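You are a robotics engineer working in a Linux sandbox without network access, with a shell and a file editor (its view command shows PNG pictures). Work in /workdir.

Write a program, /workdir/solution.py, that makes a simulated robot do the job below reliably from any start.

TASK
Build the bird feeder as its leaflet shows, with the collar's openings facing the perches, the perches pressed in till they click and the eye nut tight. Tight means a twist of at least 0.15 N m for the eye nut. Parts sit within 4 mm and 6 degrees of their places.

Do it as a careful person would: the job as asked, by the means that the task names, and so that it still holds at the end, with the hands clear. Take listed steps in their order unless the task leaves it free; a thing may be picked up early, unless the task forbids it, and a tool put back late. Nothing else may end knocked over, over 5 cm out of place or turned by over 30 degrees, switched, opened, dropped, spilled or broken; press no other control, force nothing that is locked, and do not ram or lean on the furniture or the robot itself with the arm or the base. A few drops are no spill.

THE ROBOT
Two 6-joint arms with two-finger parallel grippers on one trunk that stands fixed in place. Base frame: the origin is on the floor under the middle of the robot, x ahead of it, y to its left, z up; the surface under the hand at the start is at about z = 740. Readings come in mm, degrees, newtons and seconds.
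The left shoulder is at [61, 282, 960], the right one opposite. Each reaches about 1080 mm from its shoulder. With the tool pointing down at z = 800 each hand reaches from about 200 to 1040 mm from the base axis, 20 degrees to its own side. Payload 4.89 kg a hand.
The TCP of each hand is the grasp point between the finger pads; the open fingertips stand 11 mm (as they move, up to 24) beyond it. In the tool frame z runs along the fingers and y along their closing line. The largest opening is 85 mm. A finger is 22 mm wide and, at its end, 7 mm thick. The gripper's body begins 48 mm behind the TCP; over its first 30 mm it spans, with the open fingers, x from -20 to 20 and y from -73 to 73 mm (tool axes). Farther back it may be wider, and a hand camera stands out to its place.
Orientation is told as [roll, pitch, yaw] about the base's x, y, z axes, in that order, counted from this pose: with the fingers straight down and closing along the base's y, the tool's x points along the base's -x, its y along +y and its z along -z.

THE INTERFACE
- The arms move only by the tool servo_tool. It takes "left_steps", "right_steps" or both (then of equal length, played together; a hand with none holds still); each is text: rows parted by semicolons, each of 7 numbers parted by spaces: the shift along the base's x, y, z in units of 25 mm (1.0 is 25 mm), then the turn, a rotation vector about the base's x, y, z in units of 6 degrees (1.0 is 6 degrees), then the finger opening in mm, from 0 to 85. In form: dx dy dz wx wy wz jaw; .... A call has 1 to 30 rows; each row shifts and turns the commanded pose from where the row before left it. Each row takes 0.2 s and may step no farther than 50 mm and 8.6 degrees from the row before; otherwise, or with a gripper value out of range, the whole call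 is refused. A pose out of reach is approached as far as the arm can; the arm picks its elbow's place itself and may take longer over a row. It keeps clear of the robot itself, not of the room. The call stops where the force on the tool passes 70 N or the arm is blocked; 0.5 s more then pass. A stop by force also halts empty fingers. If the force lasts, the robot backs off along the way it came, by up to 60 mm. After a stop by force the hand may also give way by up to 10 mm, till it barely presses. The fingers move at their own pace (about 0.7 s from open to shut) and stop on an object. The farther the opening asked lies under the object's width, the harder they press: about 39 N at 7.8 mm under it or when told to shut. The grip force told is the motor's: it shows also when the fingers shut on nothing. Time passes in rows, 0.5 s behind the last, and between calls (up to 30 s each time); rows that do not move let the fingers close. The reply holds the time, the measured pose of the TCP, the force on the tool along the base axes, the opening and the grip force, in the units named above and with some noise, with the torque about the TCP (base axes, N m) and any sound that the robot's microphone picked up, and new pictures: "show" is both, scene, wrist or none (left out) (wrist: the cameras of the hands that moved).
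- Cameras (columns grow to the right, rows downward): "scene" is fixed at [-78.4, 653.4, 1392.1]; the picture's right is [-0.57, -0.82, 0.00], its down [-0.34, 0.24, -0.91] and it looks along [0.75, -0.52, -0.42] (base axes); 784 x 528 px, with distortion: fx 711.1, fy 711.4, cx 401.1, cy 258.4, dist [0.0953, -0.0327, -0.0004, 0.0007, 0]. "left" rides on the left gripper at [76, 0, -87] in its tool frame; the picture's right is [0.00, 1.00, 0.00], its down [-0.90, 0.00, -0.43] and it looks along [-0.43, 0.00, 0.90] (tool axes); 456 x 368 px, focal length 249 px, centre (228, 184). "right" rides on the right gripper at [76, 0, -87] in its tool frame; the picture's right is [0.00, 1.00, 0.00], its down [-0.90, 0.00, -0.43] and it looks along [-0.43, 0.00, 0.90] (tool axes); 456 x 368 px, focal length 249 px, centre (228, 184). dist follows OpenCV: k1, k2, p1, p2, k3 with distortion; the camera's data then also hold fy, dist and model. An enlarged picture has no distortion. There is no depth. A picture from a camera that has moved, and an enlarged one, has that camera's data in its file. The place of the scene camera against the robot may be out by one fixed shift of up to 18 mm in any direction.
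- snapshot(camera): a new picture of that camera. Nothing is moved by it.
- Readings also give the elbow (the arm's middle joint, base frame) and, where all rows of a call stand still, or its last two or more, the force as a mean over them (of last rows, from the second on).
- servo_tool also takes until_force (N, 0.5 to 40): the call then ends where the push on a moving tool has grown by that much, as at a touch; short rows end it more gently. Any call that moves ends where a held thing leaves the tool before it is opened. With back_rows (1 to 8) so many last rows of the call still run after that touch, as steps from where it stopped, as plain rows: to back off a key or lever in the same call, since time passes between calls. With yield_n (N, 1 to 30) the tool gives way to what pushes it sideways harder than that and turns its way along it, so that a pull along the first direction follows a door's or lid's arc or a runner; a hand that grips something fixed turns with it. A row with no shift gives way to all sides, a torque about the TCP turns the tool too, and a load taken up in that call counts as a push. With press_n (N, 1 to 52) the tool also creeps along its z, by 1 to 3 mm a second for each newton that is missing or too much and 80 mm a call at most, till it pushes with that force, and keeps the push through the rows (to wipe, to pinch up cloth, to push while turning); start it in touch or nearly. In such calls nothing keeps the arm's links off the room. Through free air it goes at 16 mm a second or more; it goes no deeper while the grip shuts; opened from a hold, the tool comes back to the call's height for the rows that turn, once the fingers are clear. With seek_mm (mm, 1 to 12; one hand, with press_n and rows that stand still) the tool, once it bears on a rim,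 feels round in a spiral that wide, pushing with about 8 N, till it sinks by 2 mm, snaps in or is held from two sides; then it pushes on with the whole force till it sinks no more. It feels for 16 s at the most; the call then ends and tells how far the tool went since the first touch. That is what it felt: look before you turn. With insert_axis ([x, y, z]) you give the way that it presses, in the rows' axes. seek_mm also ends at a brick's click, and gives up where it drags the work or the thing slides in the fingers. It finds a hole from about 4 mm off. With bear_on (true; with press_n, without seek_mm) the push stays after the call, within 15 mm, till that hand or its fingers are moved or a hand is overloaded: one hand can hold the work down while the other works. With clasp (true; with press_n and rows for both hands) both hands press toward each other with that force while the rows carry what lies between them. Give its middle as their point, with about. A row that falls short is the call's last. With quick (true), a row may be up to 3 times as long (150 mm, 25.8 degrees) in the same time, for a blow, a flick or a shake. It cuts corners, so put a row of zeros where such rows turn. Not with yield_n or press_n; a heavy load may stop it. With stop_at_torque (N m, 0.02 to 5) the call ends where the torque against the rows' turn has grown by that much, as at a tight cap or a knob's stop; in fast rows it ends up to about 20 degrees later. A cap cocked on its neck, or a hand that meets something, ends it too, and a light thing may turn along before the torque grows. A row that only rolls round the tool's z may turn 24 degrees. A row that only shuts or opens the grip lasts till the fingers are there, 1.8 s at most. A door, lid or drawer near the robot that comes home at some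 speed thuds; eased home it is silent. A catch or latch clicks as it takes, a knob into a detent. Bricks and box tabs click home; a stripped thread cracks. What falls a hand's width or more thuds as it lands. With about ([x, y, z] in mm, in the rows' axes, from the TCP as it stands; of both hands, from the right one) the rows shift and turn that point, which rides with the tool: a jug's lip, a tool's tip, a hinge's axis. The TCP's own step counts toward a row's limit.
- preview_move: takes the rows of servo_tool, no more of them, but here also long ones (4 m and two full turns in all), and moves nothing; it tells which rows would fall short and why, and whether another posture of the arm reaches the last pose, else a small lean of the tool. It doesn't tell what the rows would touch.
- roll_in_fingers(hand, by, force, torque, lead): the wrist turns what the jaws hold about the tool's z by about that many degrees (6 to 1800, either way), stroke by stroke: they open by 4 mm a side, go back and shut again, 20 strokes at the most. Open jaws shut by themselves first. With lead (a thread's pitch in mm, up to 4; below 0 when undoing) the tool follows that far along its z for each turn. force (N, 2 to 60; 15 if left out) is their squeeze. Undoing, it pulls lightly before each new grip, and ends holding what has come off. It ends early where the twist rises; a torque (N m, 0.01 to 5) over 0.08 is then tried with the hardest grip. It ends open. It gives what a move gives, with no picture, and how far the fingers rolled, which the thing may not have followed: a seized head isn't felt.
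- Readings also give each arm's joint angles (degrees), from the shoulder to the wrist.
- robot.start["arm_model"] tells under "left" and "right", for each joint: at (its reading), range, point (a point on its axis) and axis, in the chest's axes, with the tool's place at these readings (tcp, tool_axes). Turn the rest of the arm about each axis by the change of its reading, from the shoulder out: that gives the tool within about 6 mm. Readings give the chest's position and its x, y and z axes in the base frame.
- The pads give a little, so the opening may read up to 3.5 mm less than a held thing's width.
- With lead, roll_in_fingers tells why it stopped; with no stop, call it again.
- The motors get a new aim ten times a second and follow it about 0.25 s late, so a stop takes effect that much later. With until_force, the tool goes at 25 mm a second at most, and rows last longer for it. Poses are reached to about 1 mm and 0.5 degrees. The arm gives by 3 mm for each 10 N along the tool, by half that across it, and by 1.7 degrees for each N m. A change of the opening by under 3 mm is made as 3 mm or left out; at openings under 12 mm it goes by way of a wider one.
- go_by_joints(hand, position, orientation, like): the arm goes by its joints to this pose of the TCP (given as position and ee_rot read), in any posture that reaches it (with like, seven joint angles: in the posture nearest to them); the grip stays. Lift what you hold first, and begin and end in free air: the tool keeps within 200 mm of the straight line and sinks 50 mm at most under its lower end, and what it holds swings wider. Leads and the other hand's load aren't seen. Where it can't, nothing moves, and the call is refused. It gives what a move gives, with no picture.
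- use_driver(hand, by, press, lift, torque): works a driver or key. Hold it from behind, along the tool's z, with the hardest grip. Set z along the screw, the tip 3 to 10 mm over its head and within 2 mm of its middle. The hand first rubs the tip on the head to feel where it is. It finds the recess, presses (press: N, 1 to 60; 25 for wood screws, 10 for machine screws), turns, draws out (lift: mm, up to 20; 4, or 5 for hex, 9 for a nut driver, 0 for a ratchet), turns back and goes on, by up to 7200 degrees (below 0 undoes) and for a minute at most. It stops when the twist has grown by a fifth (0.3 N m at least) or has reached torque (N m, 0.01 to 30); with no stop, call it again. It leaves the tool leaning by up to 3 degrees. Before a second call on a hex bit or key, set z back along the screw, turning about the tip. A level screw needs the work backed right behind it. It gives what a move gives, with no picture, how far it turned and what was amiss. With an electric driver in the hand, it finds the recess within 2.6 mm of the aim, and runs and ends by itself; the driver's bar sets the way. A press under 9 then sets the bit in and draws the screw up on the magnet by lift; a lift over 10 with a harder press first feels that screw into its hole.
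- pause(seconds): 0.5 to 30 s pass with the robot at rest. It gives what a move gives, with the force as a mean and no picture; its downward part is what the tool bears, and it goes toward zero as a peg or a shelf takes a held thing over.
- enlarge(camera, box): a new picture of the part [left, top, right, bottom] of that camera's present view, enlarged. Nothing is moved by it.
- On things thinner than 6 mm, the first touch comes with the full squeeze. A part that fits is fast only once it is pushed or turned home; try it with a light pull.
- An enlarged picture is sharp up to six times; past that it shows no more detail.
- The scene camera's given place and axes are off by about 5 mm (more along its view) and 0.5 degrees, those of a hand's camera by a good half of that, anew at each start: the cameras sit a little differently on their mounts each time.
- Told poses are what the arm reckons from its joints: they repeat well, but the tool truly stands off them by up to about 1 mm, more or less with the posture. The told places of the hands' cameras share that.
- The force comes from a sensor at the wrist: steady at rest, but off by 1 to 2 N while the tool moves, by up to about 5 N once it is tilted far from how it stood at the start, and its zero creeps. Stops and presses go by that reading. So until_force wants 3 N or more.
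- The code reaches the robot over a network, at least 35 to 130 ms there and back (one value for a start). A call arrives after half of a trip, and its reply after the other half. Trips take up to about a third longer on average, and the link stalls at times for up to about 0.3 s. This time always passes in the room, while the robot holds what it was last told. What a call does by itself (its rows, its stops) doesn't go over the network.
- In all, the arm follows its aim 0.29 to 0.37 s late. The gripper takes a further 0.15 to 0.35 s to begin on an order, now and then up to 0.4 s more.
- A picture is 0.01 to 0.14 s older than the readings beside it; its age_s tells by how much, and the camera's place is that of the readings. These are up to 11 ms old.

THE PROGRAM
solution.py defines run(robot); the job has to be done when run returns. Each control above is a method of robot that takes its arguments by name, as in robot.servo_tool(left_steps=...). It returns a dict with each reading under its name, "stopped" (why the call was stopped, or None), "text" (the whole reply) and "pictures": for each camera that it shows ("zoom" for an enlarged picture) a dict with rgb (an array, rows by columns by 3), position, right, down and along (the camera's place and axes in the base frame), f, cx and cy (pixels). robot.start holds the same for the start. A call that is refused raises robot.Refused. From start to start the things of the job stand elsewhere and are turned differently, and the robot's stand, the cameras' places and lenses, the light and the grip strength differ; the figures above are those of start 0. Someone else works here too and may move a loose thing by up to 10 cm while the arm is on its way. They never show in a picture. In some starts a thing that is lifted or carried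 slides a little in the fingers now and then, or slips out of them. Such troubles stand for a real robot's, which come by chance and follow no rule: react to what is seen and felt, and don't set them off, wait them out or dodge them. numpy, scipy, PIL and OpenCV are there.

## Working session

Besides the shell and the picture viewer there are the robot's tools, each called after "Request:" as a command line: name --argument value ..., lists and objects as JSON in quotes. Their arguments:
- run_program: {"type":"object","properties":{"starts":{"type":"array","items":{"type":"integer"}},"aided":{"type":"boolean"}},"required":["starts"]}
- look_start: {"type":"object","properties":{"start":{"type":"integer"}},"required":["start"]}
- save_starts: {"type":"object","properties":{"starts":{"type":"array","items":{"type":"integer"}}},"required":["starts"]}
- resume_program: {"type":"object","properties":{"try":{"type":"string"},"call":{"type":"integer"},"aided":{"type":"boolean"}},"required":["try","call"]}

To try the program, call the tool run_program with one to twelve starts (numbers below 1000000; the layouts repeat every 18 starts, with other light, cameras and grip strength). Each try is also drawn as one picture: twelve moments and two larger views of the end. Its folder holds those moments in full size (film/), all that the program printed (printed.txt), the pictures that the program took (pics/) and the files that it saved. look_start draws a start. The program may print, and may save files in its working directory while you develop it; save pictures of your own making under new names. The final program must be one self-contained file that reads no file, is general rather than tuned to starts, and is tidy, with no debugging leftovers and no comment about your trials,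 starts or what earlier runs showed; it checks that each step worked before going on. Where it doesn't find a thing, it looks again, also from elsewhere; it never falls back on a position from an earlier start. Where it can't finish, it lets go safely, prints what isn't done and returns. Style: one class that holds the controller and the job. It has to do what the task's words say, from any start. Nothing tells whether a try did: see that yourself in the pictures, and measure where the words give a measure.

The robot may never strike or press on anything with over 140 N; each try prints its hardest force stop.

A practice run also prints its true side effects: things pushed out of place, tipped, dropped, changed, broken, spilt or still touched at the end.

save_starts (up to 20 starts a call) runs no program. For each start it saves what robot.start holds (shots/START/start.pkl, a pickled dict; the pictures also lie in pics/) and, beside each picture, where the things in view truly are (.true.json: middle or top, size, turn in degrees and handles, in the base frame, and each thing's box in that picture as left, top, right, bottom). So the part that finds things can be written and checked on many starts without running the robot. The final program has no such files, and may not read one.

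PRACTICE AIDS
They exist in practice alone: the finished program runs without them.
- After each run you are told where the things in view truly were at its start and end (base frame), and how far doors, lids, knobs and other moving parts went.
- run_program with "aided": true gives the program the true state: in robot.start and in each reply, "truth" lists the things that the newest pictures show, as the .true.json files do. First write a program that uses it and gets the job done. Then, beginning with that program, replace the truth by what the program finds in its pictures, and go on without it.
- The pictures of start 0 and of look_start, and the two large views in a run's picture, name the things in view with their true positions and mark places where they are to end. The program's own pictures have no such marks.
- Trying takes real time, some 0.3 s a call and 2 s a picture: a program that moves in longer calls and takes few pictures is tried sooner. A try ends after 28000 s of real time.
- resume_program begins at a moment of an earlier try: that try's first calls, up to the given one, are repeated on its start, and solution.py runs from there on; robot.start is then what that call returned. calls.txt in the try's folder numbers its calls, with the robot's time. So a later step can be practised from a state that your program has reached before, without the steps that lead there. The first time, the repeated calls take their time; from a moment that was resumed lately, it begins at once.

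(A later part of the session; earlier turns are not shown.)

```bash
cd /workdir; cat src/f_job.py; cat dev/drop.py dev/hook.py
```

```text
    # ---- Handling

    def take(self, name, way):
        """Grips a part that has just been measured."""
        hand, part, place = way.hand, part_of(name), self.things()[name]
        self.travel(hand, raised(way.tool, way.rise), way.opening)
        view = self.close_up(hand, name, place)
        seen, agreeing = self.fit([view], part, place, (3, 3, .5, .2, .2, 2))
        shift = carry(inverse(self.camera(view)), [seen[:3, 3], place[:3, 3]]).T @ (1, -1)
        if agreeing < .25 or np.linalg.norm(shift * (1, 1, .5)) > 4:
            raise RuntimeError(f'the {name} is not where it was')
        if not self.glide(hand, way.tool, 5, 1, until_force=7):
            if np.linalg.norm((self.measured(hand) - way.tool)[:3, 3]) > 3:
                raise RuntimeError(f'the fingers met something on the way to the {name}')
        self.shut(hand, name, way.width)
        grip = inverse(self.measured(hand)) @ place
        grip[1, 3] -= carry(grip, way.point)[1]
        self.arms[hand].load = SimpleNamespace(name=name, grip=grip, width=self.gap(hand),
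                                               origin=place)

    def shut(self, hand, name, width):
        self.arms[hand].jaw = 0
        self.servo(hand, [np.zeros(6)] * 8)
        if not width - min(4.5, width / 2) < self.gap(hand) < width + 3:
            raise RuntimeError(f'the fingers did not get hold of the {name}')

    def lift(self, name, way):
        """Takes a part off the table and makes sure that it has come along."""
        self.take(name, way)
        place = self.places[name]
        standing = upright(place) and self.at_rest(name, place)
        if standing and name.startswith('perch'):
            self.holes = [np.r_[place[:2, 3], self.table + PARTS['perch'].rests[0][2]]]
        self.move(way.hand, raised(self.arms[way.hand].aim, 8 if name == 'dish' else 18), 6)
        if name != 'dish' and self.follow_load(way.hand) > 4 and standing:
            self.lower(way.hand, way.tool)
            self.let_go(way.hand)
            raise RuntimeError(f'the {name} slid in the fingers')

    def lower(self, hand, tool, beyond=3):
        """Lowers the tool to a pose till it touches; tells how far above the pose it stayed."""
        arm = self.arms[hand]
        free = self.measured(hand)[2, 3] - tool[2, 3] < 14 or self.glide(
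            hand, raised(tool, 6), 4, until_force=6)
        if free:
            self.glide(hand, raised(tool, -beyond), 1.5, 1, until_force=4)
        self.check_hold(hand)
        arm.aim[:3, 3] = self.measured(hand)[:3, 3]
        return arm.aim[2, 3] - tool[2, 3]

    def let_go(self, hand):
        """Opens the fingers and lifts them clear of what they held."""
        arm = self.arms[hand]
        load, arm.load = arm.load, None
        top = carry(arm.aim @ load.grip, part_of(load.name).surface)[:, 2].max()
        self.set_jaw(hand, self.letting_go(load.name, load.width))
        self.move(hand, raised(arm.aim, max(top + 40 - arm.aim[2, 3], 30)), 15)

    def set_down(self, hand, goal, drop):
        """Sets the held part down on the table, or stands a perch in the block."""
        load = self.arms[hand].load
        tool = self.holding(load.name, load.grip, goal)
        if tool is None:
            raise RuntimeError(f'the {load.name} has turned too far in the fingers')
        self.travel(hand, raised(tool, drop))
        if load.name.startswith('perch') and upright(goal):
            self.feel_in(hand, goal, 14)
        else:
            self.lower(hand, tool, 6)
        place = self.measured(hand) @ load.grip
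        self.places[load.name] = self.settled(load.name, place)
        self.mounted.pop(load.name, None)
        self.let_go(hand)

    def put_aside(self, hand):
        """Sets the held part down as it is, on a free spot near where it came from."""
        arm = self.arms[hand]
        load, cloud = arm.load, self.obstacles()
        part, (spots, room, _) = part_of(load.name), self.free_spots(load.name)
        costs = np.linalg.norm(spots - load.origin[:3, 3], axis=1) + 3000 / np.clip(room, 1, 60)
        for spot, there in itertools.product(spots[np.argsort(costs)[:120]],
                                             (load.origin, arm.aim @ load.grip)):
            goal = pose(spot - there[:3, 3]) @ there
            goal = raised(goal, self.table - carry(goal, part.surface)[:, 2].min())
            tool = self.holding(load.name, load.grip, goal)
            if tool is not None and self.strain(hand, tool, load.width + 14, cloud, 40) < np.inf:
                return self.set_down(hand, goal, 40)
        self.lower(hand, raised(arm.aim, self.table - arm.aim[2, 3]))
        return self.let_go(hand)

    def insert(self, name, way):
        """Brings the held part to its place in the feeder; tells whether it went all the way."""
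        hand, part = way.hand, part_of(name)
        seat = inverse(self.places['dish']) @ way.goal
        above = raised(way.goal @ inverse(self.arms[hand].load.grip), way.drop)
        try:
            self.travel(hand, above)
        finally:
            if np.linalg.norm((self.measured(hand) - above)[:2, 3]) < 50:
                self.mounted[name] = seat
        slid = self.follow_load(hand)
        self.follow_dish(hand)
        goal, load = self.places['dish'] @ seat, self.arms[hand].load
        if slid and self.strain(hand, goal @ inverse(load.grip), load.width, self.obstacles(),
                                way.drop) == np.inf:
            raise RuntimeError(f'the {name} slid too far in the fingers')
        return self.feel_in(hand, goal, part.entry - part.seat + 4)

    def feel_in(self, hand, goal, height):
        """Lowers the held part to a goal from a height, feeling for the way where it is stopped."""
        arm = self.arms[hand]
        name, grip = arm.load.name, arm.load.grip
        tool = pose(goal[:3, 3], (0, 0, yaw_of(goal))) @ inverse(grip)
        if np.linalg.norm(turn_of(tool @ inverse(arm.aim))) < 1.2:
            tool[:3, :3] = arm.aim[:3, :3]
        self.move(hand, raised(tool, height + 2), 10)
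        tool[:3, 3] = goal[:3, 3] - self.measured(hand)[:3, :3] @ grip[:3, 3]
        self.move(hand, raised(tool, height), 10)
        engaged = 8 if name == 'tube' else part_of(name).entry - part_of(name).seat - 4
        aim, least = tool, np.inf
        while (short := self.lower(hand, aim)) > 1.5:
            if short < least - 5:
                tool, least = aim, short
                probes = list(carry(pose(turn=(0, 0, yaw_of(tool))), PROBES))
                probes = probes[:6] if short < engaged else probes
            if not probes and short < engaged:
                return False
            if not probes:
                raise RuntimeError(f'the {name} does not go in')
            aim = pose(probes.pop(0)) @ tool
            self.move(hand, raised(arm.aim, 4), 4, 0)
            self.move(hand, raised(aim, arm.aim[2, 3] - aim[2, 3]), 4)
        return True

    def click_home(self, name):
        """Presses on the middle of a perch with the edge of the shut fingertips till it clicks."""
        place = self.things()[name]
        bar, cloud = carry(place, (0, 0, 36)), self.obstacles(name)
        options = []
        for hand, turn, lean in itertools.product(HANDS, (90, -90), (8, 18, 30, 38)):
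            for side in (1, -1):
                tool = tool_pose(bar, (0, -side * lean, wrapped(yaw_of(place) + turn)))
                tool = tool @ pose((-10 * side, 0, -fingertip(0)))
                options.append((self.strain(hand, tool, 0, cloud, 20) + lean / 20, hand, tool))
        cost, hand, tool = min(options, key=lambda option: option[0])
        if cost == np.inf:
            raise RuntimeError(f'the {name} cannot be pressed')
        self.travel(hand, raised(tool, 13), 0)
        if abs(self.lower(hand, tool, 5)) > 4.5:
            raise RuntimeError(f'the fingers missed the {name}')
        for _ in range(35):
            if self.clicks or self.force(hand)[2] > 56 or self.measured(hand)[2, 3] < tool[2, 3] - 8:
                break
            self.glide(hand, raised(self.arms[hand].aim, -1.5), 1.5, 2)
        self.move(hand, raised(tool, 25), 10)
        if not self.clicks:
            raise RuntimeError(f'the {name} does not click')

    def twist(self, hand):
        return self.reading[hand + '_wrist_torque'][2]

    def screw(self, hand):
        """Turns the nut down by half turns, pressing so that the feeder does not turn along."""
        arm, idle = self.arms[hand], self.twist(hand)
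        last = np.degrees(np.arctan2(*(self.places['dish'][:3, 3] - arm.base)[1::-1])) - 125
        for _ in range(24):
            if yaw_of(arm.aim) < last + 30:
                load, arm.load = arm.load, None
                self.set_jaw(hand, 42)
                self.move(hand, tool_pose(arm.aim[:3, 3] + (0, 0, 1), (0, 0, yaw_of(arm.aim) + 180)))
                self.shut(hand, 'nut', PARTS['nut'].width)
                arm.load = load
            angle = min(yaw_of(arm.aim) - last, 180)
            count = int(angle / 7.5) + 1
            free = self.servo(hand, [(0, 0, 0, 0, 0, -angle / count)] * count, press_n=8,
                              stop_at_torque=.12)
            self.tight = not free and self.tighten(hand, idle)
            arm.aim = self.measured(hand)
            if self.tight:
                return

    def tighten(self, hand, idle):
        """Turns on in small steps, pressing ever harder; tells whether the twist is reached."""
        for press in range(12, 25):
            self.servo(hand, [(0, 0, 0, 0, 0, -1)] * 3 + [np.zeros(6)] * 2, press_n=press)
            if self.twist(hand) - idle > 2 * TIGHT:
                break
        return self.twist(hand) - idle > 1.5 * TIGHT

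    # ---- The job

    def persist(self, step, *arguments, tries=4):
        """Runs a step again, after clearing the hands, as long as something gets in its way."""
        for attempt in range(tries):
            self.sway = (0, 0, 25, -25, 45, -45)[attempt % 6]
            try:
                if attempt:
                    self.clear_hands()
                return step(*arguments)
            except Exception as trouble:
                self.report(trouble)
            if self.reading['time_s'] > TIME_LIMIT:
                break
        raise RuntimeError('giving up')

    def report(self, trouble):
        print(f'Trouble: {trouble}.')
        self.troubled = True

    def clear_hands(self):
        """Puts down what a hand holds and lifts the fingers clear."""
        for hand, arm in self.arms.items():
            if arm.load:
                self.put_aside(hand)
            if arm.aim[2, 3] < self.table + 260:
                self.set_jaw(hand, max(arm.jaw, self.gap(hand) + 8))
                self.glide(hand, self.within_reach(
                    hand, raised(arm.aim, self.table + 260 - arm.aim[2, 3])), 20)

    def nearest(self, name):
        """The hand that is nearest to a part."""
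        if name not in self.things():
            self.survey()
        if name not in self.things():
            raise RuntimeError(f'the {name} is not to be seen')
        point = self.things()[name][:3, 3]
        return min(HANDS, key=lambda hand: np.linalg.norm(point - self.arms[hand].base))

    def decide(self, name, planner):
        """Plans a move of a part, and plans it again once the hand has had a close look."""
        nearest = self.nearest(name)
        way, measured = planner(name), []
        while (hand := way.hand if way else nearest) not in measured:
            self.measure(hand, name)
            way, measured = planner(name), measured + [hand]
        return way

    def place_dish(self):
        """Moves the dish till the arms can finish the feeder; tells whether it was moved."""
        self.troubled, moved = False, False
        while self.dish_moves < 6 and not self.can_finish(self.places['dish'], not self.mounted):
            self.dish_moves += 1
            goal = self.dish_goal()
            way = goal is not None and self.decide(
                'dish', lambda name: self.plan(name, self.places[name], [(0, goal, 15)]))
            if not way:
                break
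            self.lift('dish', way)
            self.set_down(way.hand, goal, way.drop)
            self.measure(way.hand, 'dish')
            moved = True
        return moved

    def make_room(self, name):
        """Moves a neighbour away that keeps the hands from a part; tells whether there was one."""
        point = self.places[name][:3, 3]
        for other in [other for other in ORDER if other != name and other in self.places]:
            if other in self.mounted or np.linalg.norm(self.places[other][:3, 3] - point) > 170:
                continue
            place = self.places.pop(other)
            helps, self.places[other] = self.next_move(name), place
            if helps and (way := self.decide(other, lambda other: self.staging(other, point))):
                self.lift(other, way)
                self.set_down(way.hand, way.goal, way.drop)
                return True
        return False

    def fetch(self, name):
        """Takes a part so that it can be fitted, by way of the table if it needs a new grip."""
        for _ in range(6):
            way = self.decide(name, self.next_move)
            if not way and not (self.make_room(name) or self.place_dish()):
                break
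            if not way or (self.troubled and self.place_dish()):
                continue
            self.lift(name, way)
            if way.final:
                return way
            self.set_down(way.hand, way.goal, way.drop)
        raise RuntimeError(f'the arms find no way to fit the {name}')

    def sits(self, name):
        """Whether a part was seen to sit as it should."""
        seat = self.mounted[name]
        if name == 'nut':
            return self.tight and seat[2, 3] < NUT_HOME + 3
        return (seat[2, 3] < part_of(name).seat + 2.5
                and (not part_of(name).keyed or abs(wrapped(yaw_of(seat), 180)) < 2.5))

    def set_right(self, hand, name):
        """Grips a part in the feeder again, and seats it or screws it on."""
        part, dish, place = part_of(name), self.places['dish'], self.things()[name]
        yaw = yaw_of(place) - part.keyed * wrapped(yaw_of(self.mounted[name]), 180)
        goal = pose((*place[:2, 3], dish[2, 3] + part.seat), (0, 0, yaw))
        way = self.plan(name, place, [(0, goal, 30)], [hand])
        if not way:
            hand = other_hand(hand)
            self.inspect(hand, name)
            way = self.plan(name, self.things()[name], [(0, goal, 30)], [hand])
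        if not way:
            raise RuntimeError(f'the {name} cannot be set right')
        self.take(name, way)
        if name == 'nut':
            self.screw(hand)
        else:
            self.feel_in(hand, goal, max(place[2, 3] - goal[2, 3], 0) + .5)
        self.release(hand)

    def release(self, hand):
        """Leaves the held part in the feeder."""
        load = self.arms[hand].load
        seat = inverse(self.places['dish']) @ self.measured(hand) @ load.grip
        self.mounted[load.name] = pose(seat[:3, 3], (0, 0, yaw_of(seat)))
        self.places.pop(load.name, None)
        self.let_go(hand)

    def mount(self, name):
        """Fits a part, and sets it right till it is felt or seen to sit as it should."""
        if self.troubled:
            self.measure(self.nearest('dish'), 'dish')
        part = part_of(name)
        if name in self.mounted:
            hand = self.nearest(name)
        else:
            way = self.fetch(name)
            hand, self.clicks, self.tight = way.hand, 0, False
            seated = self.insert(name, way)
            if name == 'nut':
                self.screw(hand)
            self.release(hand)
            if seated and not (part.keyed or part.flat):
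                return
        for attempt in range(5):
            self.inspect(hand, name)
            if self.sits(name) or (self.clicks and attempt > 1):
                break
            self.set_right(hand, name)
        else:
            raise RuntimeError(f'the {name} does not sit as it should')
        if name.startswith('perch') and not self.clicks:
            self.click_home(name)

    def build(self):
        left = list(ORDER)
        try:
            self.persist(self.survey)
            for hand in HANDS:
                self.persist(self.calibrate, hand)
            self.persist(lambda: self.measure(self.nearest('nut'), 'nut'))
            self.persist(self.place_dish)
            for name in ORDER:
                self.persist(self.mount, name, tries=10)
                left.remove(name)
                print(f'Fitted the {name}.')
        except RuntimeError:
            print('Not done:', ', '.join(left))
        try:
            self.clear_hands()
            for hand in HANDS:
                self.park(hand)
        except RuntimeError as trouble:
            self.report(trouble)


def run(robot):
    FeederBuilder(robot).build()

# ======== recovery test: lets go of each carried part once, on purpose (development only)
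class Dropper(Debug):
    fuse = None; after = None; broken = False; t0 = time.time(); wanted = None
    def travel(self, hand, target, opening=None):
        load = self.arms[hand].load
        self.fuse = None
        if load and load.name == self.wanted and sys._getframe(1).f_code.co_name in ('insert', 'trial'):
            self.wanted = None
            rows = np.linalg.norm((target - self.arms[hand].aim)[:3, 3]) / 25
            self.fuse = hand, int(rows * self.dice.uniform(.3, 1.05))
        try: super().travel(hand, target, opening)
        finally: self.fuse = None
    def use(self, control, **kw):
        if time.time() - self.t0 > 3600: raise KeyboardInterrupt
        if self.fuse and self.fuse[0] + '_steps' in kw:
            hand, n = self.fuse; rows = kw[hand + '_steps'].split(';')
            if n >= len(rows): self.fuse = hand, n - len(rows)
            else:
                load = self.arms[hand].load; self.fuse = None
                wide = min(self.gap(hand) + 14, 85)
                rows = rows[:max(n - 2, 0)] + [' '.join(r.split()[:6] + [str(wide)]) for r in rows[max(n - 2, 0):n + 2]]
                kw[hand + '_steps'] = ';'.join(rows)
                super().use(control, **kw)
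                r = super().use(control, **{hand + '_steps': ';'.join(['0 0 0 0 0 0 0'] * 7)})
                print('DROPPED', load.name, 'from', load.origin[:3, 3], 'tool at', r[hand + '_position'], 'dish', self.places['dish'][:2, 3])
                r = dict(r, stopped='dropped'); self.after = load.name
                return r
        return super().use(control, **kw)
    def develop(self, hand, data, gap):
        view = super().develop(hand, data, gap)
        seen = [t for t in self.truth if self.after and NAMES.get(t['name']) == self.after.split()[0]]
        if len(seen) > str(self.after).startswith('perch'):
            self.landed = [(t['centre'], t['tilt'], int(np.hypot(*(t['centre'][:2] - self.places['dish'][:2, 3])))) for t in seen if not (t['name'] == 'perch' and t['tilt'] < 3 and len([u for u in seen if u['tilt'] >= 3]))]
            print('LANDED', self.after, self.landed); self.after = None
        return view
    def trial(self, name):
        if self.troubled: self.measure(self.nearest('dish'), 'dish')
        way = self.fetch(name)
        if self.wanted:
            self.travel(way.hand, raised(way.goal @ inverse(self.arms[way.hand].load.grip), way.drop))
        self.put_aside(way.hand)
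    def build(self):
        self.dice = np.random.default_rng(int(self.robot.start['pictures']['left']['rgb'].sum()) % 100000)
        self.persist(self.survey)
        for hand in HANDS: self.persist(self.calibrate, hand)
        self.persist(lambda: self.measure(self.nearest('nut'), 'nut'))
        self.persist(self.place_dish)
        for name in ORDER:
            self.wanted, self.landed, t, k = name, None, self.reading['time_s'], self.count
            try:
                self.persist(self.trial if self.broken and not name.startswith('perch') else self.mount, name, tries=6); ok = 'OK'
            except RuntimeError:
                ok = 'FAILED'; self.broken |= name in ('collar', 'tube', 'top', 'roof')
                self.clear_hands()
            print('RESULT', name, ok, 'undropped' if self.wanted or not self.landed and not self.after else self.landed, 'pics %d-%d' % (k, self.count), '%ds' % (self.reading['time_s'] - t))
            self.after = None
TIME_LIMIT = 4000
def run(robot):
    t = time.time()
    try: Dropper(Proxy(robot)).build()
    except KeyboardInterrupt: print('OUT OF REAL TIME')
    print('real time %.0f' % (time.time() - t))
    print(' ' * 2600 + '.')


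# ======== development hook (not part of the final program)
import pickle, sys, time, traceback
np.set_printoptions(precision=1, suppress=True, linewidth=200)
NAMES = {'feeder dish': 'dish', 'seed cone': 'cone', 'port collar': 'collar', 'perch': 'perch', 'seed tube': 'tube',
         'tube top': 'top', 'rain roof': 'roof', 'eye nut': 'nut'}
class Proxy:
    def __init__(s, robot):
        s.robot = robot; s.start = robot.start; s.Refused = robot.Refused; s.last = None; s.calls = 0
    def __getattr__(s, name):
        f = getattr(s.robot, name)
        def call(**kw):
            s.last = f(**kw); s.calls += 1
            h = s.last.get('heard')
            if h: print('   HEARD', h, 'call', s.calls)
            return s.last
        return call
class Debug(FeederBuilder):
    count = 0
    truth = []
    def develop(self, hand, data, gap):
        stack = [f.name for f in traceback.extract_stack()[:-2] if f.name not in ('persist', 'build', 'run', '<module>')]
        self.truth = self.robot.last.get('truth') or []
        pickle.dump(dict(hand=hand, data=dict(data), gap=gap, truth=self.truth, stack=stack[-5:], places=self.places, mounted=self.mounted,
                         arms={h: vars(a) for h, a in self.arms.items()}, table=self.table, room=self.room.astype(np.float16), call=self.robot.calls,
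                         block=self.block, clutter=self.clutter), open('v%03d.pkl' % self.count, 'wb'))
        self.count += 1
        return super().develop(hand, data, gap)
    def error(self, part, place):
        kind = [k for k, p in PARTS.items() if p is part][0]
        mid = carry(place, (0, 0, {'dish': 89, 'perch': 18, 'nut': 20.7}.get(kind, part.middle[2])))
        near = [t for t in self.truth if NAMES.get(t['name']) == kind]
        tilt = np.degrees(np.arccos(np.clip(place[2, 2], -1, 1)))
        text = '%s at %s yaw %.1f tilt %.1f' % (kind, mid, yaw_of(place), tilt)
        if near:
            t = min(near, key=lambda t: np.linalg.norm(mid - t['centre']))
            text += ' ERR %s dyaw %.1f truetilt %s' % (mid - t['centre'], wrapped(yaw_of(place) - t['yaw'], 90), t['tilt'])
        return text
    def fit(self, views, part, place, *a, **k):
        out, agreeing = super().fit(views, part, place, *a, **k)
        who = '/'.join(f.name for f in traceback.extract_stack()[-3:-1])
        self.agree.append(round(float(agreeing), 2))
        if 'fit_dish' not in who and 'fit_anyhow' not in who and 'genexpr' not in who and 'follow_load' not in who:
            print('   v%03d %s fit %.2f moved %s' % (self.count - 1, who, agreeing, (out - place)[:3, 3]), self.error(part, out))
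        return out, agreeing
    agree = []
    def measure(self, hand, name):
        super().measure(hand, name)
        print('   MEASURED', hand, self.error(part_of(name), self.places[name]))
    def examine(self, hand, name):
        t = time.time(); views, place, agreeing = super().examine(hand, name)
        print('   v%03d EXAMINED %.2f rest %d %.0fs' % (self.count - 1, agreeing, self.at_rest(name, place), time.time() - t), self.error(part_of(name), place))
        return views, place, agreeing
    def inspect(self, hand, name):
        self.agree = []
        try: super().inspect(hand, name)
        finally: print('   v%03d inspect agree' % (self.count - 1), sorted(self.agree[1 + (name != 'nut'):])[::-1][:4])
        print('   INSPECT', hand, self.mounted[name][:3, 3], 'rel yaw %.1f' % wrapped(yaw_of(self.mounted[name]), 180), self.error(part_of(name), self.things()[name]))
    def survey(self, *a):
        super().survey(*a)
        print('survey', ' '.join('%s(%d,%d)%s' % (n, *p[:2, 3], 'U' if p[2, 2] > .9 else 'L') for n, p in self.places.items()), len(self.clutter))
    def calibrate(self, h):
        super().calibrate(h); a = self.arms[h]
        print('calib', h, a.correction[:3, 3], np.round(turn_of(a.correction), 2).tolist(), 'table %.1f' % self.table)
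    def take(self, name, way):
        print('TAKE', name, way.hand, 'cost %.1f' % way.cost, angles_of(way.tool), 'goal', way.goal[:3, 3], 'call', self.robot.calls, 't', self.reading['time_s'])
        super().take(name, way)
    def follow_load(self, hand):
        load = self.arms[hand].load; g = load.grip; self.agree = []
        slid = super().follow_load(hand)
        print('   v%03d GRIP' % (self.count - 1), self.agree, 'gap', self.gap(hand), self.error(part_of(load.name), self.measured(hand) @ g))
        if load.grip is not g: print('   SLID %.1f' % slid, self.error(part_of(load.name), self.measured(hand) @ load.grip))
        return slid
    def lower(self, hand, tool, *a):
        short = super().lower(hand, tool, *a)
        print('   lower', tool[:2, 3], 'short %.1f' % short, self.force(hand))
        return short
    def use(self, control, **kw):
        n = self.clicks; before = self.reading
        r = super().use(control, **kw)
        if self.clicks > n: print('   CLICK at', [before[h + '_ft_force'][2] for h in HANDS])
        if 'press_n' in kw:
            h = 'left' if 'left_steps' in kw else 'right'
            print('   screw press', kw['press_n'], 'z', r[h + '_position'][2], 'yaw', r[h + '_ee_rot'][2], 'tz', r[h + '_wrist_torque'][2], 'gap', r[h + '_finger_gap'], 'STOP' * bool(r['stopped']))
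        elif r.get('stopped') and 'until_force' not in kw: print('   STOPPED', r['stopped'])
        return r
    def report(self, trouble):
        super().report(trouble)
        print('   at call', self.robot.calls, 'picture', self.count, [f.name for f in traceback.extract_tb(trouble.__traceback__)][1:])
        if not isinstance(trouble, RuntimeError): print('BUG', traceback.format_exc())
def run(robot):
    t = time.time()
    Debug(Proxy(robot)).build()
    print('real time %.0f' % (time.time() - t))
    print(' ' * 2600 + '.')
```

```bash
cd /workdir; cat src/c_see.py
```

```text
    # ---- The cameras

    @staticmethod
    def told_camera(picture):
        camera = pose(picture['position'])
        camera[:3, :3] = np.c_[picture['right'], picture['down'], picture['along']]
        return camera

    def camera(self, view):
        return view.told @ self.arms[view.hand].correction

    def project(self, view, points):
        """Where points show in a picture, as (column, row) from its first pixel's middle."""
        camera = self.camera(view)
        local = (points - camera[:3, 3]) @ camera[:3, :3]
        return view.centre - .5 + view.focal * local[..., :2] / np.maximum(local[..., 2:], 5)

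    def point_at(self, view, pixel, height):
        """The point at a height that a pixel shows."""
        camera = self.camera(view)
        ray = camera[:3, :3] @ np.r_[(pixel + .5 - view.centre) / view.focal, 1]
        return camera[:3, 3] + ray * (height - camera[2, 3]) / min(ray[2], -.05)

    def scale(self, view, point):
        """Pixels to the mm at a point."""
        camera = self.camera(view)
        return view.focal / max((point - camera[:3, 3]) @ camera[:3, 2], 5)

    @staticmethod
    def sample(image, pixels, outside=0):
        pixels = np.asarray(pixels, np.float32)
        flat = pixels.reshape(-1, pixels.shape[-2], 2)
        values = cv2.remap(image, flat, None, cv2.INTER_LINEAR, borderValue=(outside,) * 3)
        return values.reshape(pixels.shape[:-1] + image.shape[2:])

    @staticmethod
    def fill(mask, pixels, value=1):
        corners = np.round(np.clip(pixels, -5000, 5000) * 16).astype(np.int32)
        cv2.fillConvexPoly(mask, cv2.convexHull(corners), value, shift=4)

    def picture(self, hand, around=None):
        """A picture of a hand's camera, enlarged to the given points if there are any."""
        arm = self.arms[hand]
        if around is None:
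            data = self.use('snapshot', camera=hand)['pictures'][hand]
        else:
            focal, centre, (rows, columns, _) = arm.lens
            pixels = self.project(SimpleNamespace(hand=hand, focal=focal, centre=centre,
                                                  told=self.measured(hand) @ arm.mount), around)
            size = np.array([columns, rows])
            half = size / 2 * np.clip(((np.ptp(pixels, axis=0) * 1.2 + 14) / size).max(), .17, 1)
            middle = np.clip((pixels.min(0) + pixels.max(0)) / 2, half, size - half)
            box = [int(round(edge)) for edge in np.r_[middle - half, middle + half]]
            data = self.use('enlarge', camera=hand, box=box)['pictures']['zoom']
        return self.develop(hand, data, self.gap(hand))

    def develop(self, hand, data, gap):
        """A picture with its camera, the colours in it and what the fingers leave open."""
        arm, told = self.arms[hand], self.told_camera(data)
        view = SimpleNamespace(hand=hand, told=told, tool=told @ inverse(arm.mount),
                               focal=data['f'], centre=np.array([data['cx'], data['cy']]),
                               open=np.ones(data['rgb'].shape[:2], np.float32))
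        for box, side in itertools.product(hand_boxes(gap)[:4], (1, -1)):
            corners = np.array(list(itertools.product(*(box + [[-.7], [.7]]).T))) * (1, side, 1)
            self.fill(view.open, self.project(view, carry(view.tool, corners)), 0)
        rgb = cv2.GaussianBlur(data['rgb'].astype(np.float32), (0, 0), .8)
        red, green, blue = np.log(rgb + 12).transpose(2, 0, 1)
        view.tones = np.dstack([red - green, green - blue, (red + green + blue) / 3])
        warm, gold, light = view.tones.transpose(2, 0, 1)
        wood = (np.abs(warm - .14) < .14) & (np.abs(gold - .28) < .15) & (light > 4.4)
        if wood.mean() > .1:
            arm.wood = np.median(view.tones[wood], axis=0)
        warm, gold, light = (view.tones - arm.wood.astype(np.float32)).transpose(2, 0, 1)

        def over(value, limit, softness):
            return np.clip(.5 + (value - limit) / softness, 0, 1)

        greenish, dark = over(-warm, .27, .12), over(-light, .45, .3)
        grey = over(-.85 * gold - .5 * warm, .1, .08) * (1 - greenish) * over(-warm, -.1, .1)
        reddish = over(warm, .3, .2) * over(-gold, -.35, .2)
        yellowish = over(gold, .22, .2) * (1 - greenish) * over(-warm, -.55, .2)
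        sooty = over(-light, .9, .3) * (1 - np.maximum.reduce([greenish, reddish, yellowish]))
        view.colours = {'green': greenish, 'red': reddish, 'yellow': yellowish,
                        'black': np.maximum(grey * dark, sooty), 'pale': grey * (1 - dark)}
        view.colours['wood'] = np.maximum(1 - sum(view.colours.values()), 0)
        return view

    def silhouette(self, view, part, place, shape, corner=(0, 0)):
        """The pixels that a part covers, in a window of the picture."""
        mask = np.zeros(shape, np.uint8)
        for solid in part.solids:
            self.fill(mask, self.project(view, carry(place, solid)) - corner)
        if len(part.bore):
            through = np.ones(shape, np.uint8)
            for rim in part.bore:
                opening = np.zeros(shape, np.uint8)
                self.fill(opening, self.project(view, carry(place, rim)) - corner)
                through &= opening
            mask[through > 0] = 0
        return mask

    def hide(self, view, things):
        """Marks what these parts cover as not to be used."""
        for name, place in things.items():
            mask = self.silhouette(view, part_of(name), place, view.open.shape)
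            view.open[cv2.dilate(mask, np.ones((9, 9))) > 0] = 0

    def showing(self, view, part, place):
        """The share of a part that lies in the open part of a picture."""
        return self.sample(view.open, self.project(view, carry(place, part.corners))).mean()

    # ---- Finding the parts

    def resting(self, part, rest, yaw, middle):
        """The pose of a part that rests on the table with its middle over a point."""
        place = pose(turn=(0, 0, yaw)) @ pose(turn=(0, rest[0], 0))
        place[:2, 3] = middle[:2] - carry(place, part.middle)[:2]
        corners = part.surface if rest[0] == 0 else part.corners
        place[2, 3] = self.table + rest[2] - carry(place, corners)[:, 2].min()
        return place

    def settled(self, name, place):
        """The resting pose on the table that is nearest to a pose."""
        part = part_of(name)
        rest = nearest_rest(part.rests, place)
        return self.resting(part, rest, heading_of(place, rest), carry(place, part.middle))

    def match(self, view, part, place, slack):
        """Slides a part to where it fits a picture best; gives the fit (up to 1) and the pose."""
        middle = carry(place, part.middle)
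        scale = self.scale(view, middle)
        band, play = int(max(4 * scale, 2)), int(slack * scale) + 1
        pixels = self.project(view, carry(place, part.corners))
        corner = np.floor(pixels.min(0)) - band - 1
        columns, rows = (pixels.max(0) - corner).astype(int) + band + 3
        if max(columns, rows) > 700:
            return -1, place
        mask = self.silhouette(view, part, place, (rows, columns), corner)
        disc = cv2.getStructuringElement(cv2.MORPH_ELLIPSE, (2 * band + 1,) * 2)
        outer = (cv2.dilate(mask, disc) - mask).astype(np.float32)
        inner = mask - .7 * cv2.erode(mask, disc).astype(np.float32)
        window = np.float32([[1, 0, play - corner[0]], [0, 1, play - corner[1]]])
        colour, pale, known = (
            cv2.warpAffine(layer, window, (columns + 2 * play, rows + 2 * play))
            for layer in (view.colours[part.colour], view.colours['pale'], view.open))
        scores = (cv2.matchTemplate(colour * known, inner / max(inner.sum(), 1), cv2.TM_CCORR)
                  + cv2.matchTemplate((1 - np.maximum(colour, pale / 2)) * known,
                                      outer / max(outer.sum(), 1), cv2.TM_CCORR) - 1)
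        _, score, _, best = cv2.minMaxLoc(scores)
        pixel = self.project(view, middle) + best - play
        return score, pose(self.point_at(view, pixel, middle[2]) - middle) @ place

    def candidates(self, view, part):
        """Resting poses of a part that fit a picture, best first, each with its fit."""
        rows, columns = view.open.shape
        size = np.linalg.norm(np.ptp(part.corners, axis=0)) / 4
        spread = size * self.scale(view, self.point_at(
            view, np.array([columns / 2, rows / 3]), self.table)) / 2
        colour = view.colours[part.colour] * view.open
        blobs = (cv2.GaussianBlur(colour, (0, 0), spread)
                 - cv2.GaussianBlur(colour, (0, 0), 2.5 * spread))
        peaks = np.argwhere((blobs > .1) & (blobs >= cv2.dilate(blobs, np.ones((9, 9)))))
        peaks = [peak[::-1] for peak in sorted(peaks, key=lambda peak: -blobs[tuple(peak)])
                 if self.on_table(self.point_at(view, peak[::-1], self.table + part.middle[2]))]
        found = []
        for peak, rest in itertools.product(peaks[:10], part.rests):
            height = carry(self.resting(part, rest, 0, np.zeros(3)), part.middle)[2]
            middle, best, yaws = self.point_at(view, peak, height), 0, range(0, rest[1] + 1, 30)
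            for slack, step in ((size, 10), (6, 4), (3, 0)):
                (score, place), best = max(
                    ((self.match(view, part, self.resting(part, rest, yaw, middle), slack), yaw)
                     for yaw in yaws), key=lambda option: option[0][0])
                middle = carry(place, part.middle)
                yaws = (best - step, best, best + step) if rest[1] else (0,)
                if score < .1:
                    break
            found.append((score - .06 * (rest is not part.rests[0]), place))
        return sorted(found, key=lambda option: -option[0])

    def on_table(self, point):
        """Whether a point lies where a part of the job can be."""
        if not self.room.any():
            return True
        row, column = np.round((point[:2] - self.cells[0, 0]) / 10).astype(int)
        return self.room[max(row - 2, 0):max(row + 3, 0), max(column - 2, 0):max(column + 3, 0)].any()

    def search(self, name, views, near=None):
        """The pose in which a loose part fits the pictures best, or None."""
        part, best, least = part_of(name), None, .3
        others = [(part_of(other), place) for other, place in self.things().items()
                  if other != name and part_of(other).colour == part.colour]
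        for view in views:
            for score, place in self.candidates(view, part)[:5]:
                middle = carry(place, part.middle)
                pixel, close = self.project(view, middle), max(22, .8 * part.radius)
                if score < least or any(
                        np.linalg.norm(self.project(view, carry(there, other.middle)) - pixel)
                        < close * self.scale(view, middle)
                        and self.match(view, other, there, 6)[0] > score - .1 - .2 * (other is part)
                        for other, there in others):
                    continue
                scores = [self.match(other, part, place, 10)[0] for other in views
                          if other is not view and self.showing(other, part, place) > .99]
                score = (score + sum(scores)) / (1.15 + len(scores))
                if near is not None:
                    score -= max(np.linalg.norm(middle - near) - 120, 0) / 1500
                if score > least:
                    best, least = place, score
        return best

    def contour(self, view, part, place, creases):
        """Points on a part's edges, their normals in the picture, and which are its outline."""
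        loops = []
        for solid in part.solids:
            points = carry(place, solid)
            corners = cv2.convexHull(self.project(view, points).astype(np.float32),
                                     returnPoints=False)[:, 0]
            loops.append((points[corners], True))
        eye = carry(inverse(place), self.camera(view)[:3, 3])
        loops += [(carry(place, crease), False) for crease in part.creases
                  if creases and eye[2] > crease[0, 2] + 10]
        loops += [(carry(place, crease), False) for crease in part.underside
                  if creases and eye[2] < -10]
        covered = self.silhouette(view, part, place, view.open.shape).astype(np.float32)
        found = []
        for points, outline in loops:
            points = np.vstack([points, points[:1]])
            pixels = self.project(view, points)
            sides = np.diff(pixels, axis=0)
            run = np.r_[0, np.cumsum(np.linalg.norm(sides, axis=1) + 1e-6)]
            index = np.interp(np.arange(.1, run[-1], 5), run, np.arange(len(run)))
            whole, share = index.astype(int), (index % 1)[:, None]
            normals = sides[whole, ::-1] * (1, -1) / np.diff(run)[whole, None]
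            at = pixels[whole] + share * sides[whole]
            normals *= np.sign(((at - pixels.mean(0)) * normals).sum(1))[:, None]
            keep = self.sample(view.open, at) > .99
            if outline:
                keep &= self.sample(covered, at + 2.5 * normals) < .3
            points = points[whole] * (1 - share) + points[whole + 1] * share
            found.append(np.c_[points, normals, np.full(len(at), outline)][keep])
        found = np.vstack(found)
        return found[:, :3], found[:, 3:5], found[:, 5] > 0

    def edges(self, view, colour, pixels, normals, outline, width):
        """How far along its normal each point finds its edge, and how clear that edge is."""
        steps = np.arange(-np.ceil(width) - 2.5, np.ceil(width) + 2.6, .5)
        lines = pixels[:, None] + steps[:, None] * normals[:, None]
        tones, own = self.sample(view.tones, lines), self.sample(view.colours[colour], lines)
        strength = np.linalg.norm(tones[:, 5:-3] - tones[:, 3:-5], axis=2)
        strength *= self.sample(view.open, lines[:, 4:-4]) > .99
        leaving = np.maximum(own[:, :-8] - own[:, 8:], 0)
        steps = steps[4:-4]
        liking = np.where(outline[:, None], .15 + leaving, 1) * np.exp(-(steps / width) ** 2)
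        best = np.argmax((np.sqrt(strength) * liking)[:, 1:-1], axis=1) + 1
        rows = np.arange(len(best))
        for _ in range(2):
            around = np.clip(best[:, None] + (0, -1, 1), 1, len(steps) - 2)
            best = around[rows, strength[rows[:, None], around].argmax(1)]
        before, peak, after = (strength[rows, best + k] for k in (-1, 0, 1))
        between = (after - before) / np.maximum(4 * peak - 2 * before - 2 * after, 1e-6)
        clear = np.clip(peak / (.03 if colour == 'pale' else .05) - .3, 0, 1)
        return steps[best] + .5 * np.clip(between, -1, 1), clear

    def fit(self, views, part, place, spread, pivot=None, widths=(6, 4, 3, 2, 1.2, .8, .6),
            singly=None):
        """Fits a part's edges to pictures; gives its pose and the share of edges that agree.

        spread tells how far the pose may be off, along and about the pivot's axes. Where singly
        gives the part's pose before the camera in each picture, the camera's seat on its hand
        is fitted as well.
        """
        arm, middle = self.arms[views[0].hand], carry(place, part.middle)
        pivot = pose(middle) if pivot is None else pivot
        start = inverse(pivot) @ place
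        stiffness = 1 / np.square(np.r_[spread, (3, 3, 3, .5, .5, .5) if singly else [1e-6] * 6])
        change, agreeing = np.zeros(12), 0
        for width in widths:
            if singly:
                arm.correction = pose(change[6:9], change[9:])
            normal, pull, votes = np.diag(stiffness), -stiffness * change, [0]
            for index, view in enumerate(views):
                scale, camera = self.scale(view, middle), self.camera(view)
                guess = camera @ singly[index] if singly else place
                points, normals, outline = self.contour(view, part, guess, width <= 2)
                if len(points) < 5:
                    continue
                pixels, reach = self.project(view, points), max(width * scale, 1.5)
                misses, clear = self.edges(view, part.colour, pixels, normals, outline, reach)
                weights = clear / (1 + (2.5 * misses / reach) ** 2)
                weights *= min(60 / len(points), 1) / (.25 + (.15 * scale) ** 2)
                points = carry(place @ inverse(guess), points)
                misses += ((pixels - self.project(view, points)) * normals).sum(1)
                local = carry(inverse(camera), points)
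                slope = np.c_[normals, -(normals * local[:, :2]).sum(1) / local[:, 2]]
                slope *= view.focal / local[:, 2:]
                turned = slope @ camera[:3, :3].T @ pivot[:3, :3]
                lever = carry(inverse(pivot), points) - change[:3]
                jacobian = np.c_[turned, np.radians(np.cross(lever, turned)),
                                 -slope, -np.radians(np.cross(local, slope))]
                normal += jacobian.T @ (jacobian * weights[:, None])
                pull += jacobian.T @ (misses * weights)
                votes.extend(clear * (np.abs(misses) < .6 + .35 * scale))
            change += np.linalg.solve(normal, pull)
            place, agreeing = pivot @ pose(change[:3], change[3:6]) @ start, np.mean(votes)
        return place, agreeing

    def triangulate(self, views, part, place, slack):
        """Shifts a part to where it fits several pictures; gives the fit (up to 1) and the pose."""
        middle, scores, crossings, eyes = carry(place, part.middle), [], [], []
        for view in views:
            score, shifted = self.match(view, part, place, slack)
            eyes.append(self.camera(view)[:3, 3] - middle)
            ray = carry(shifted, part.middle) - middle - eyes[-1]
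            crossings.append(np.eye(3) - np.outer(ray, ray) / (ray @ ray))
            scores.append(score)
        rows = np.vstack(crossings)
        wanted = np.concatenate([crossing @ eye for crossing, eye in zip(crossings, eyes)])
        shift = np.linalg.lstsq(rows, wanted, rcond=None)[0]
        place = pose(shift) @ place
        sunk = max(self.table - 3 - carry(place, part.corners)[:, 2].min(), 0)
        return np.mean(scores) - (np.linalg.norm(rows @ shift - wanted) + sunk) / 80, place

    def fit_anyhow(self, views, part, point):
        """Fits a part that is turned in any way, somewhere near a point."""
        def turned(place, turn):
            return place @ pose(part.middle, turn) @ pose(-part.middle)

        def best(options, count):
            return [place for _, place in sorted(options, key=lambda option: -option[0])[:count]]

        rolls = range(-60, 91, 30) if part.flat else (0,)
        options = [
            self.triangulate(views, part, pose(point, (0, 0, yaw)) @ pose(turn=(0, tilt, 0))
                             @ pose(turn=(0, 0, roll)) @ pose(-part.middle), 22)
            for tilt in (0, 25, 50, 70, 90, 110, 135, 160, 180) for roll in rolls
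            for yaw in np.linspace(0, 360, int(12 * sine(tilt)) + 1, endpoint=False)]
        turns = [(0, 0, 0), *np.eye(3)[:2 + part.flat], *-np.eye(3)[:2 + part.flat]]
        for step, count in ((12, 16), (9, 10), (5, 6)):
            options = [max((self.triangulate(views, part, turned(place, step * np.array(turn)), 6)
                            for turn in turns), key=lambda option: option[0])
                       for place in best(options, count)]
        flips = [(0, 0, 0)] + [(0, 180, 0)] * bool(part.underside)
        return max((self.fit(views, part, turned(place, flip), (3, 3, 3, 4, 4, 4))
                    for place in best(options, 4) for flip in flips), key=lambda option: option[1])

    def socket_yaw(self, view, place):
        """The dish's pose, turned so that its x runs through the socket holes if they show."""
        yaws = np.arange(-90, 90)
        spots = np.vstack([circle(r, 19, 8, side * SOCKET_OFFSET)
                           for r in (6.8, 1.5) for side in (1, -1)])
        pixels = self.project(view, np.array([carry(place @ pose(turn=(0, 0, yaw)), spots)
                                              for yaw in yaws]))
        light, known = self.sample(view.tones, pixels)[..., 2], self.sample(view.open, pixels)
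        contrast = ((light[:, :16] - light[:, 16:]) * known[:, :16] * known[:, 16:]).sum(1)
        return place @ pose(turn=(0, 0, yaws[np.argmax(contrast)] * (contrast.max() > 7)))

    def arch_yaw(self, views, place):
        """The collar's pose, turned so that its x runs through the arches."""
        wall = np.vstack([circle(28.9, height, 240) for height in (4.5, 6, 7.5)])
        yaws = np.arange(-90, 90, .5)
        sideways = np.array([-sine(yaws), cosine(yaws), 0 * yaws])
        evidence = 0
        for view in views:
            eye = carry(inverse(place), self.camera(view)[:3, 3])
            rays = eye - wall
            facing = (rays * wall)[:, :2].sum(1) / 28.9 > .15 * np.linalg.norm(rays, axis=1)
            ground = wall - rays * (wall[:, 2:] / rays[:, 2:])
            pixels = self.project(view, carry(place, wall))
            hole = (.5 - self.sample(view.colours['red'], pixels)) * self.sample(view.open, pixels)
            opening = np.maximum(np.abs(wall @ sideways), np.abs(ground @ sideways)) < 12
            evidence += (hole * facing) @ opening
        if evidence.max() < 5:
            raise RuntimeError('the arches of the collar are not to be seen')
        best = np.convolve(np.r_[evidence[-3:], evidence, evidence[:3]], np.ones(7), 'valid')
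        return place @ pose(turn=(0, 0, yaws[np.argmax(best)]))
```

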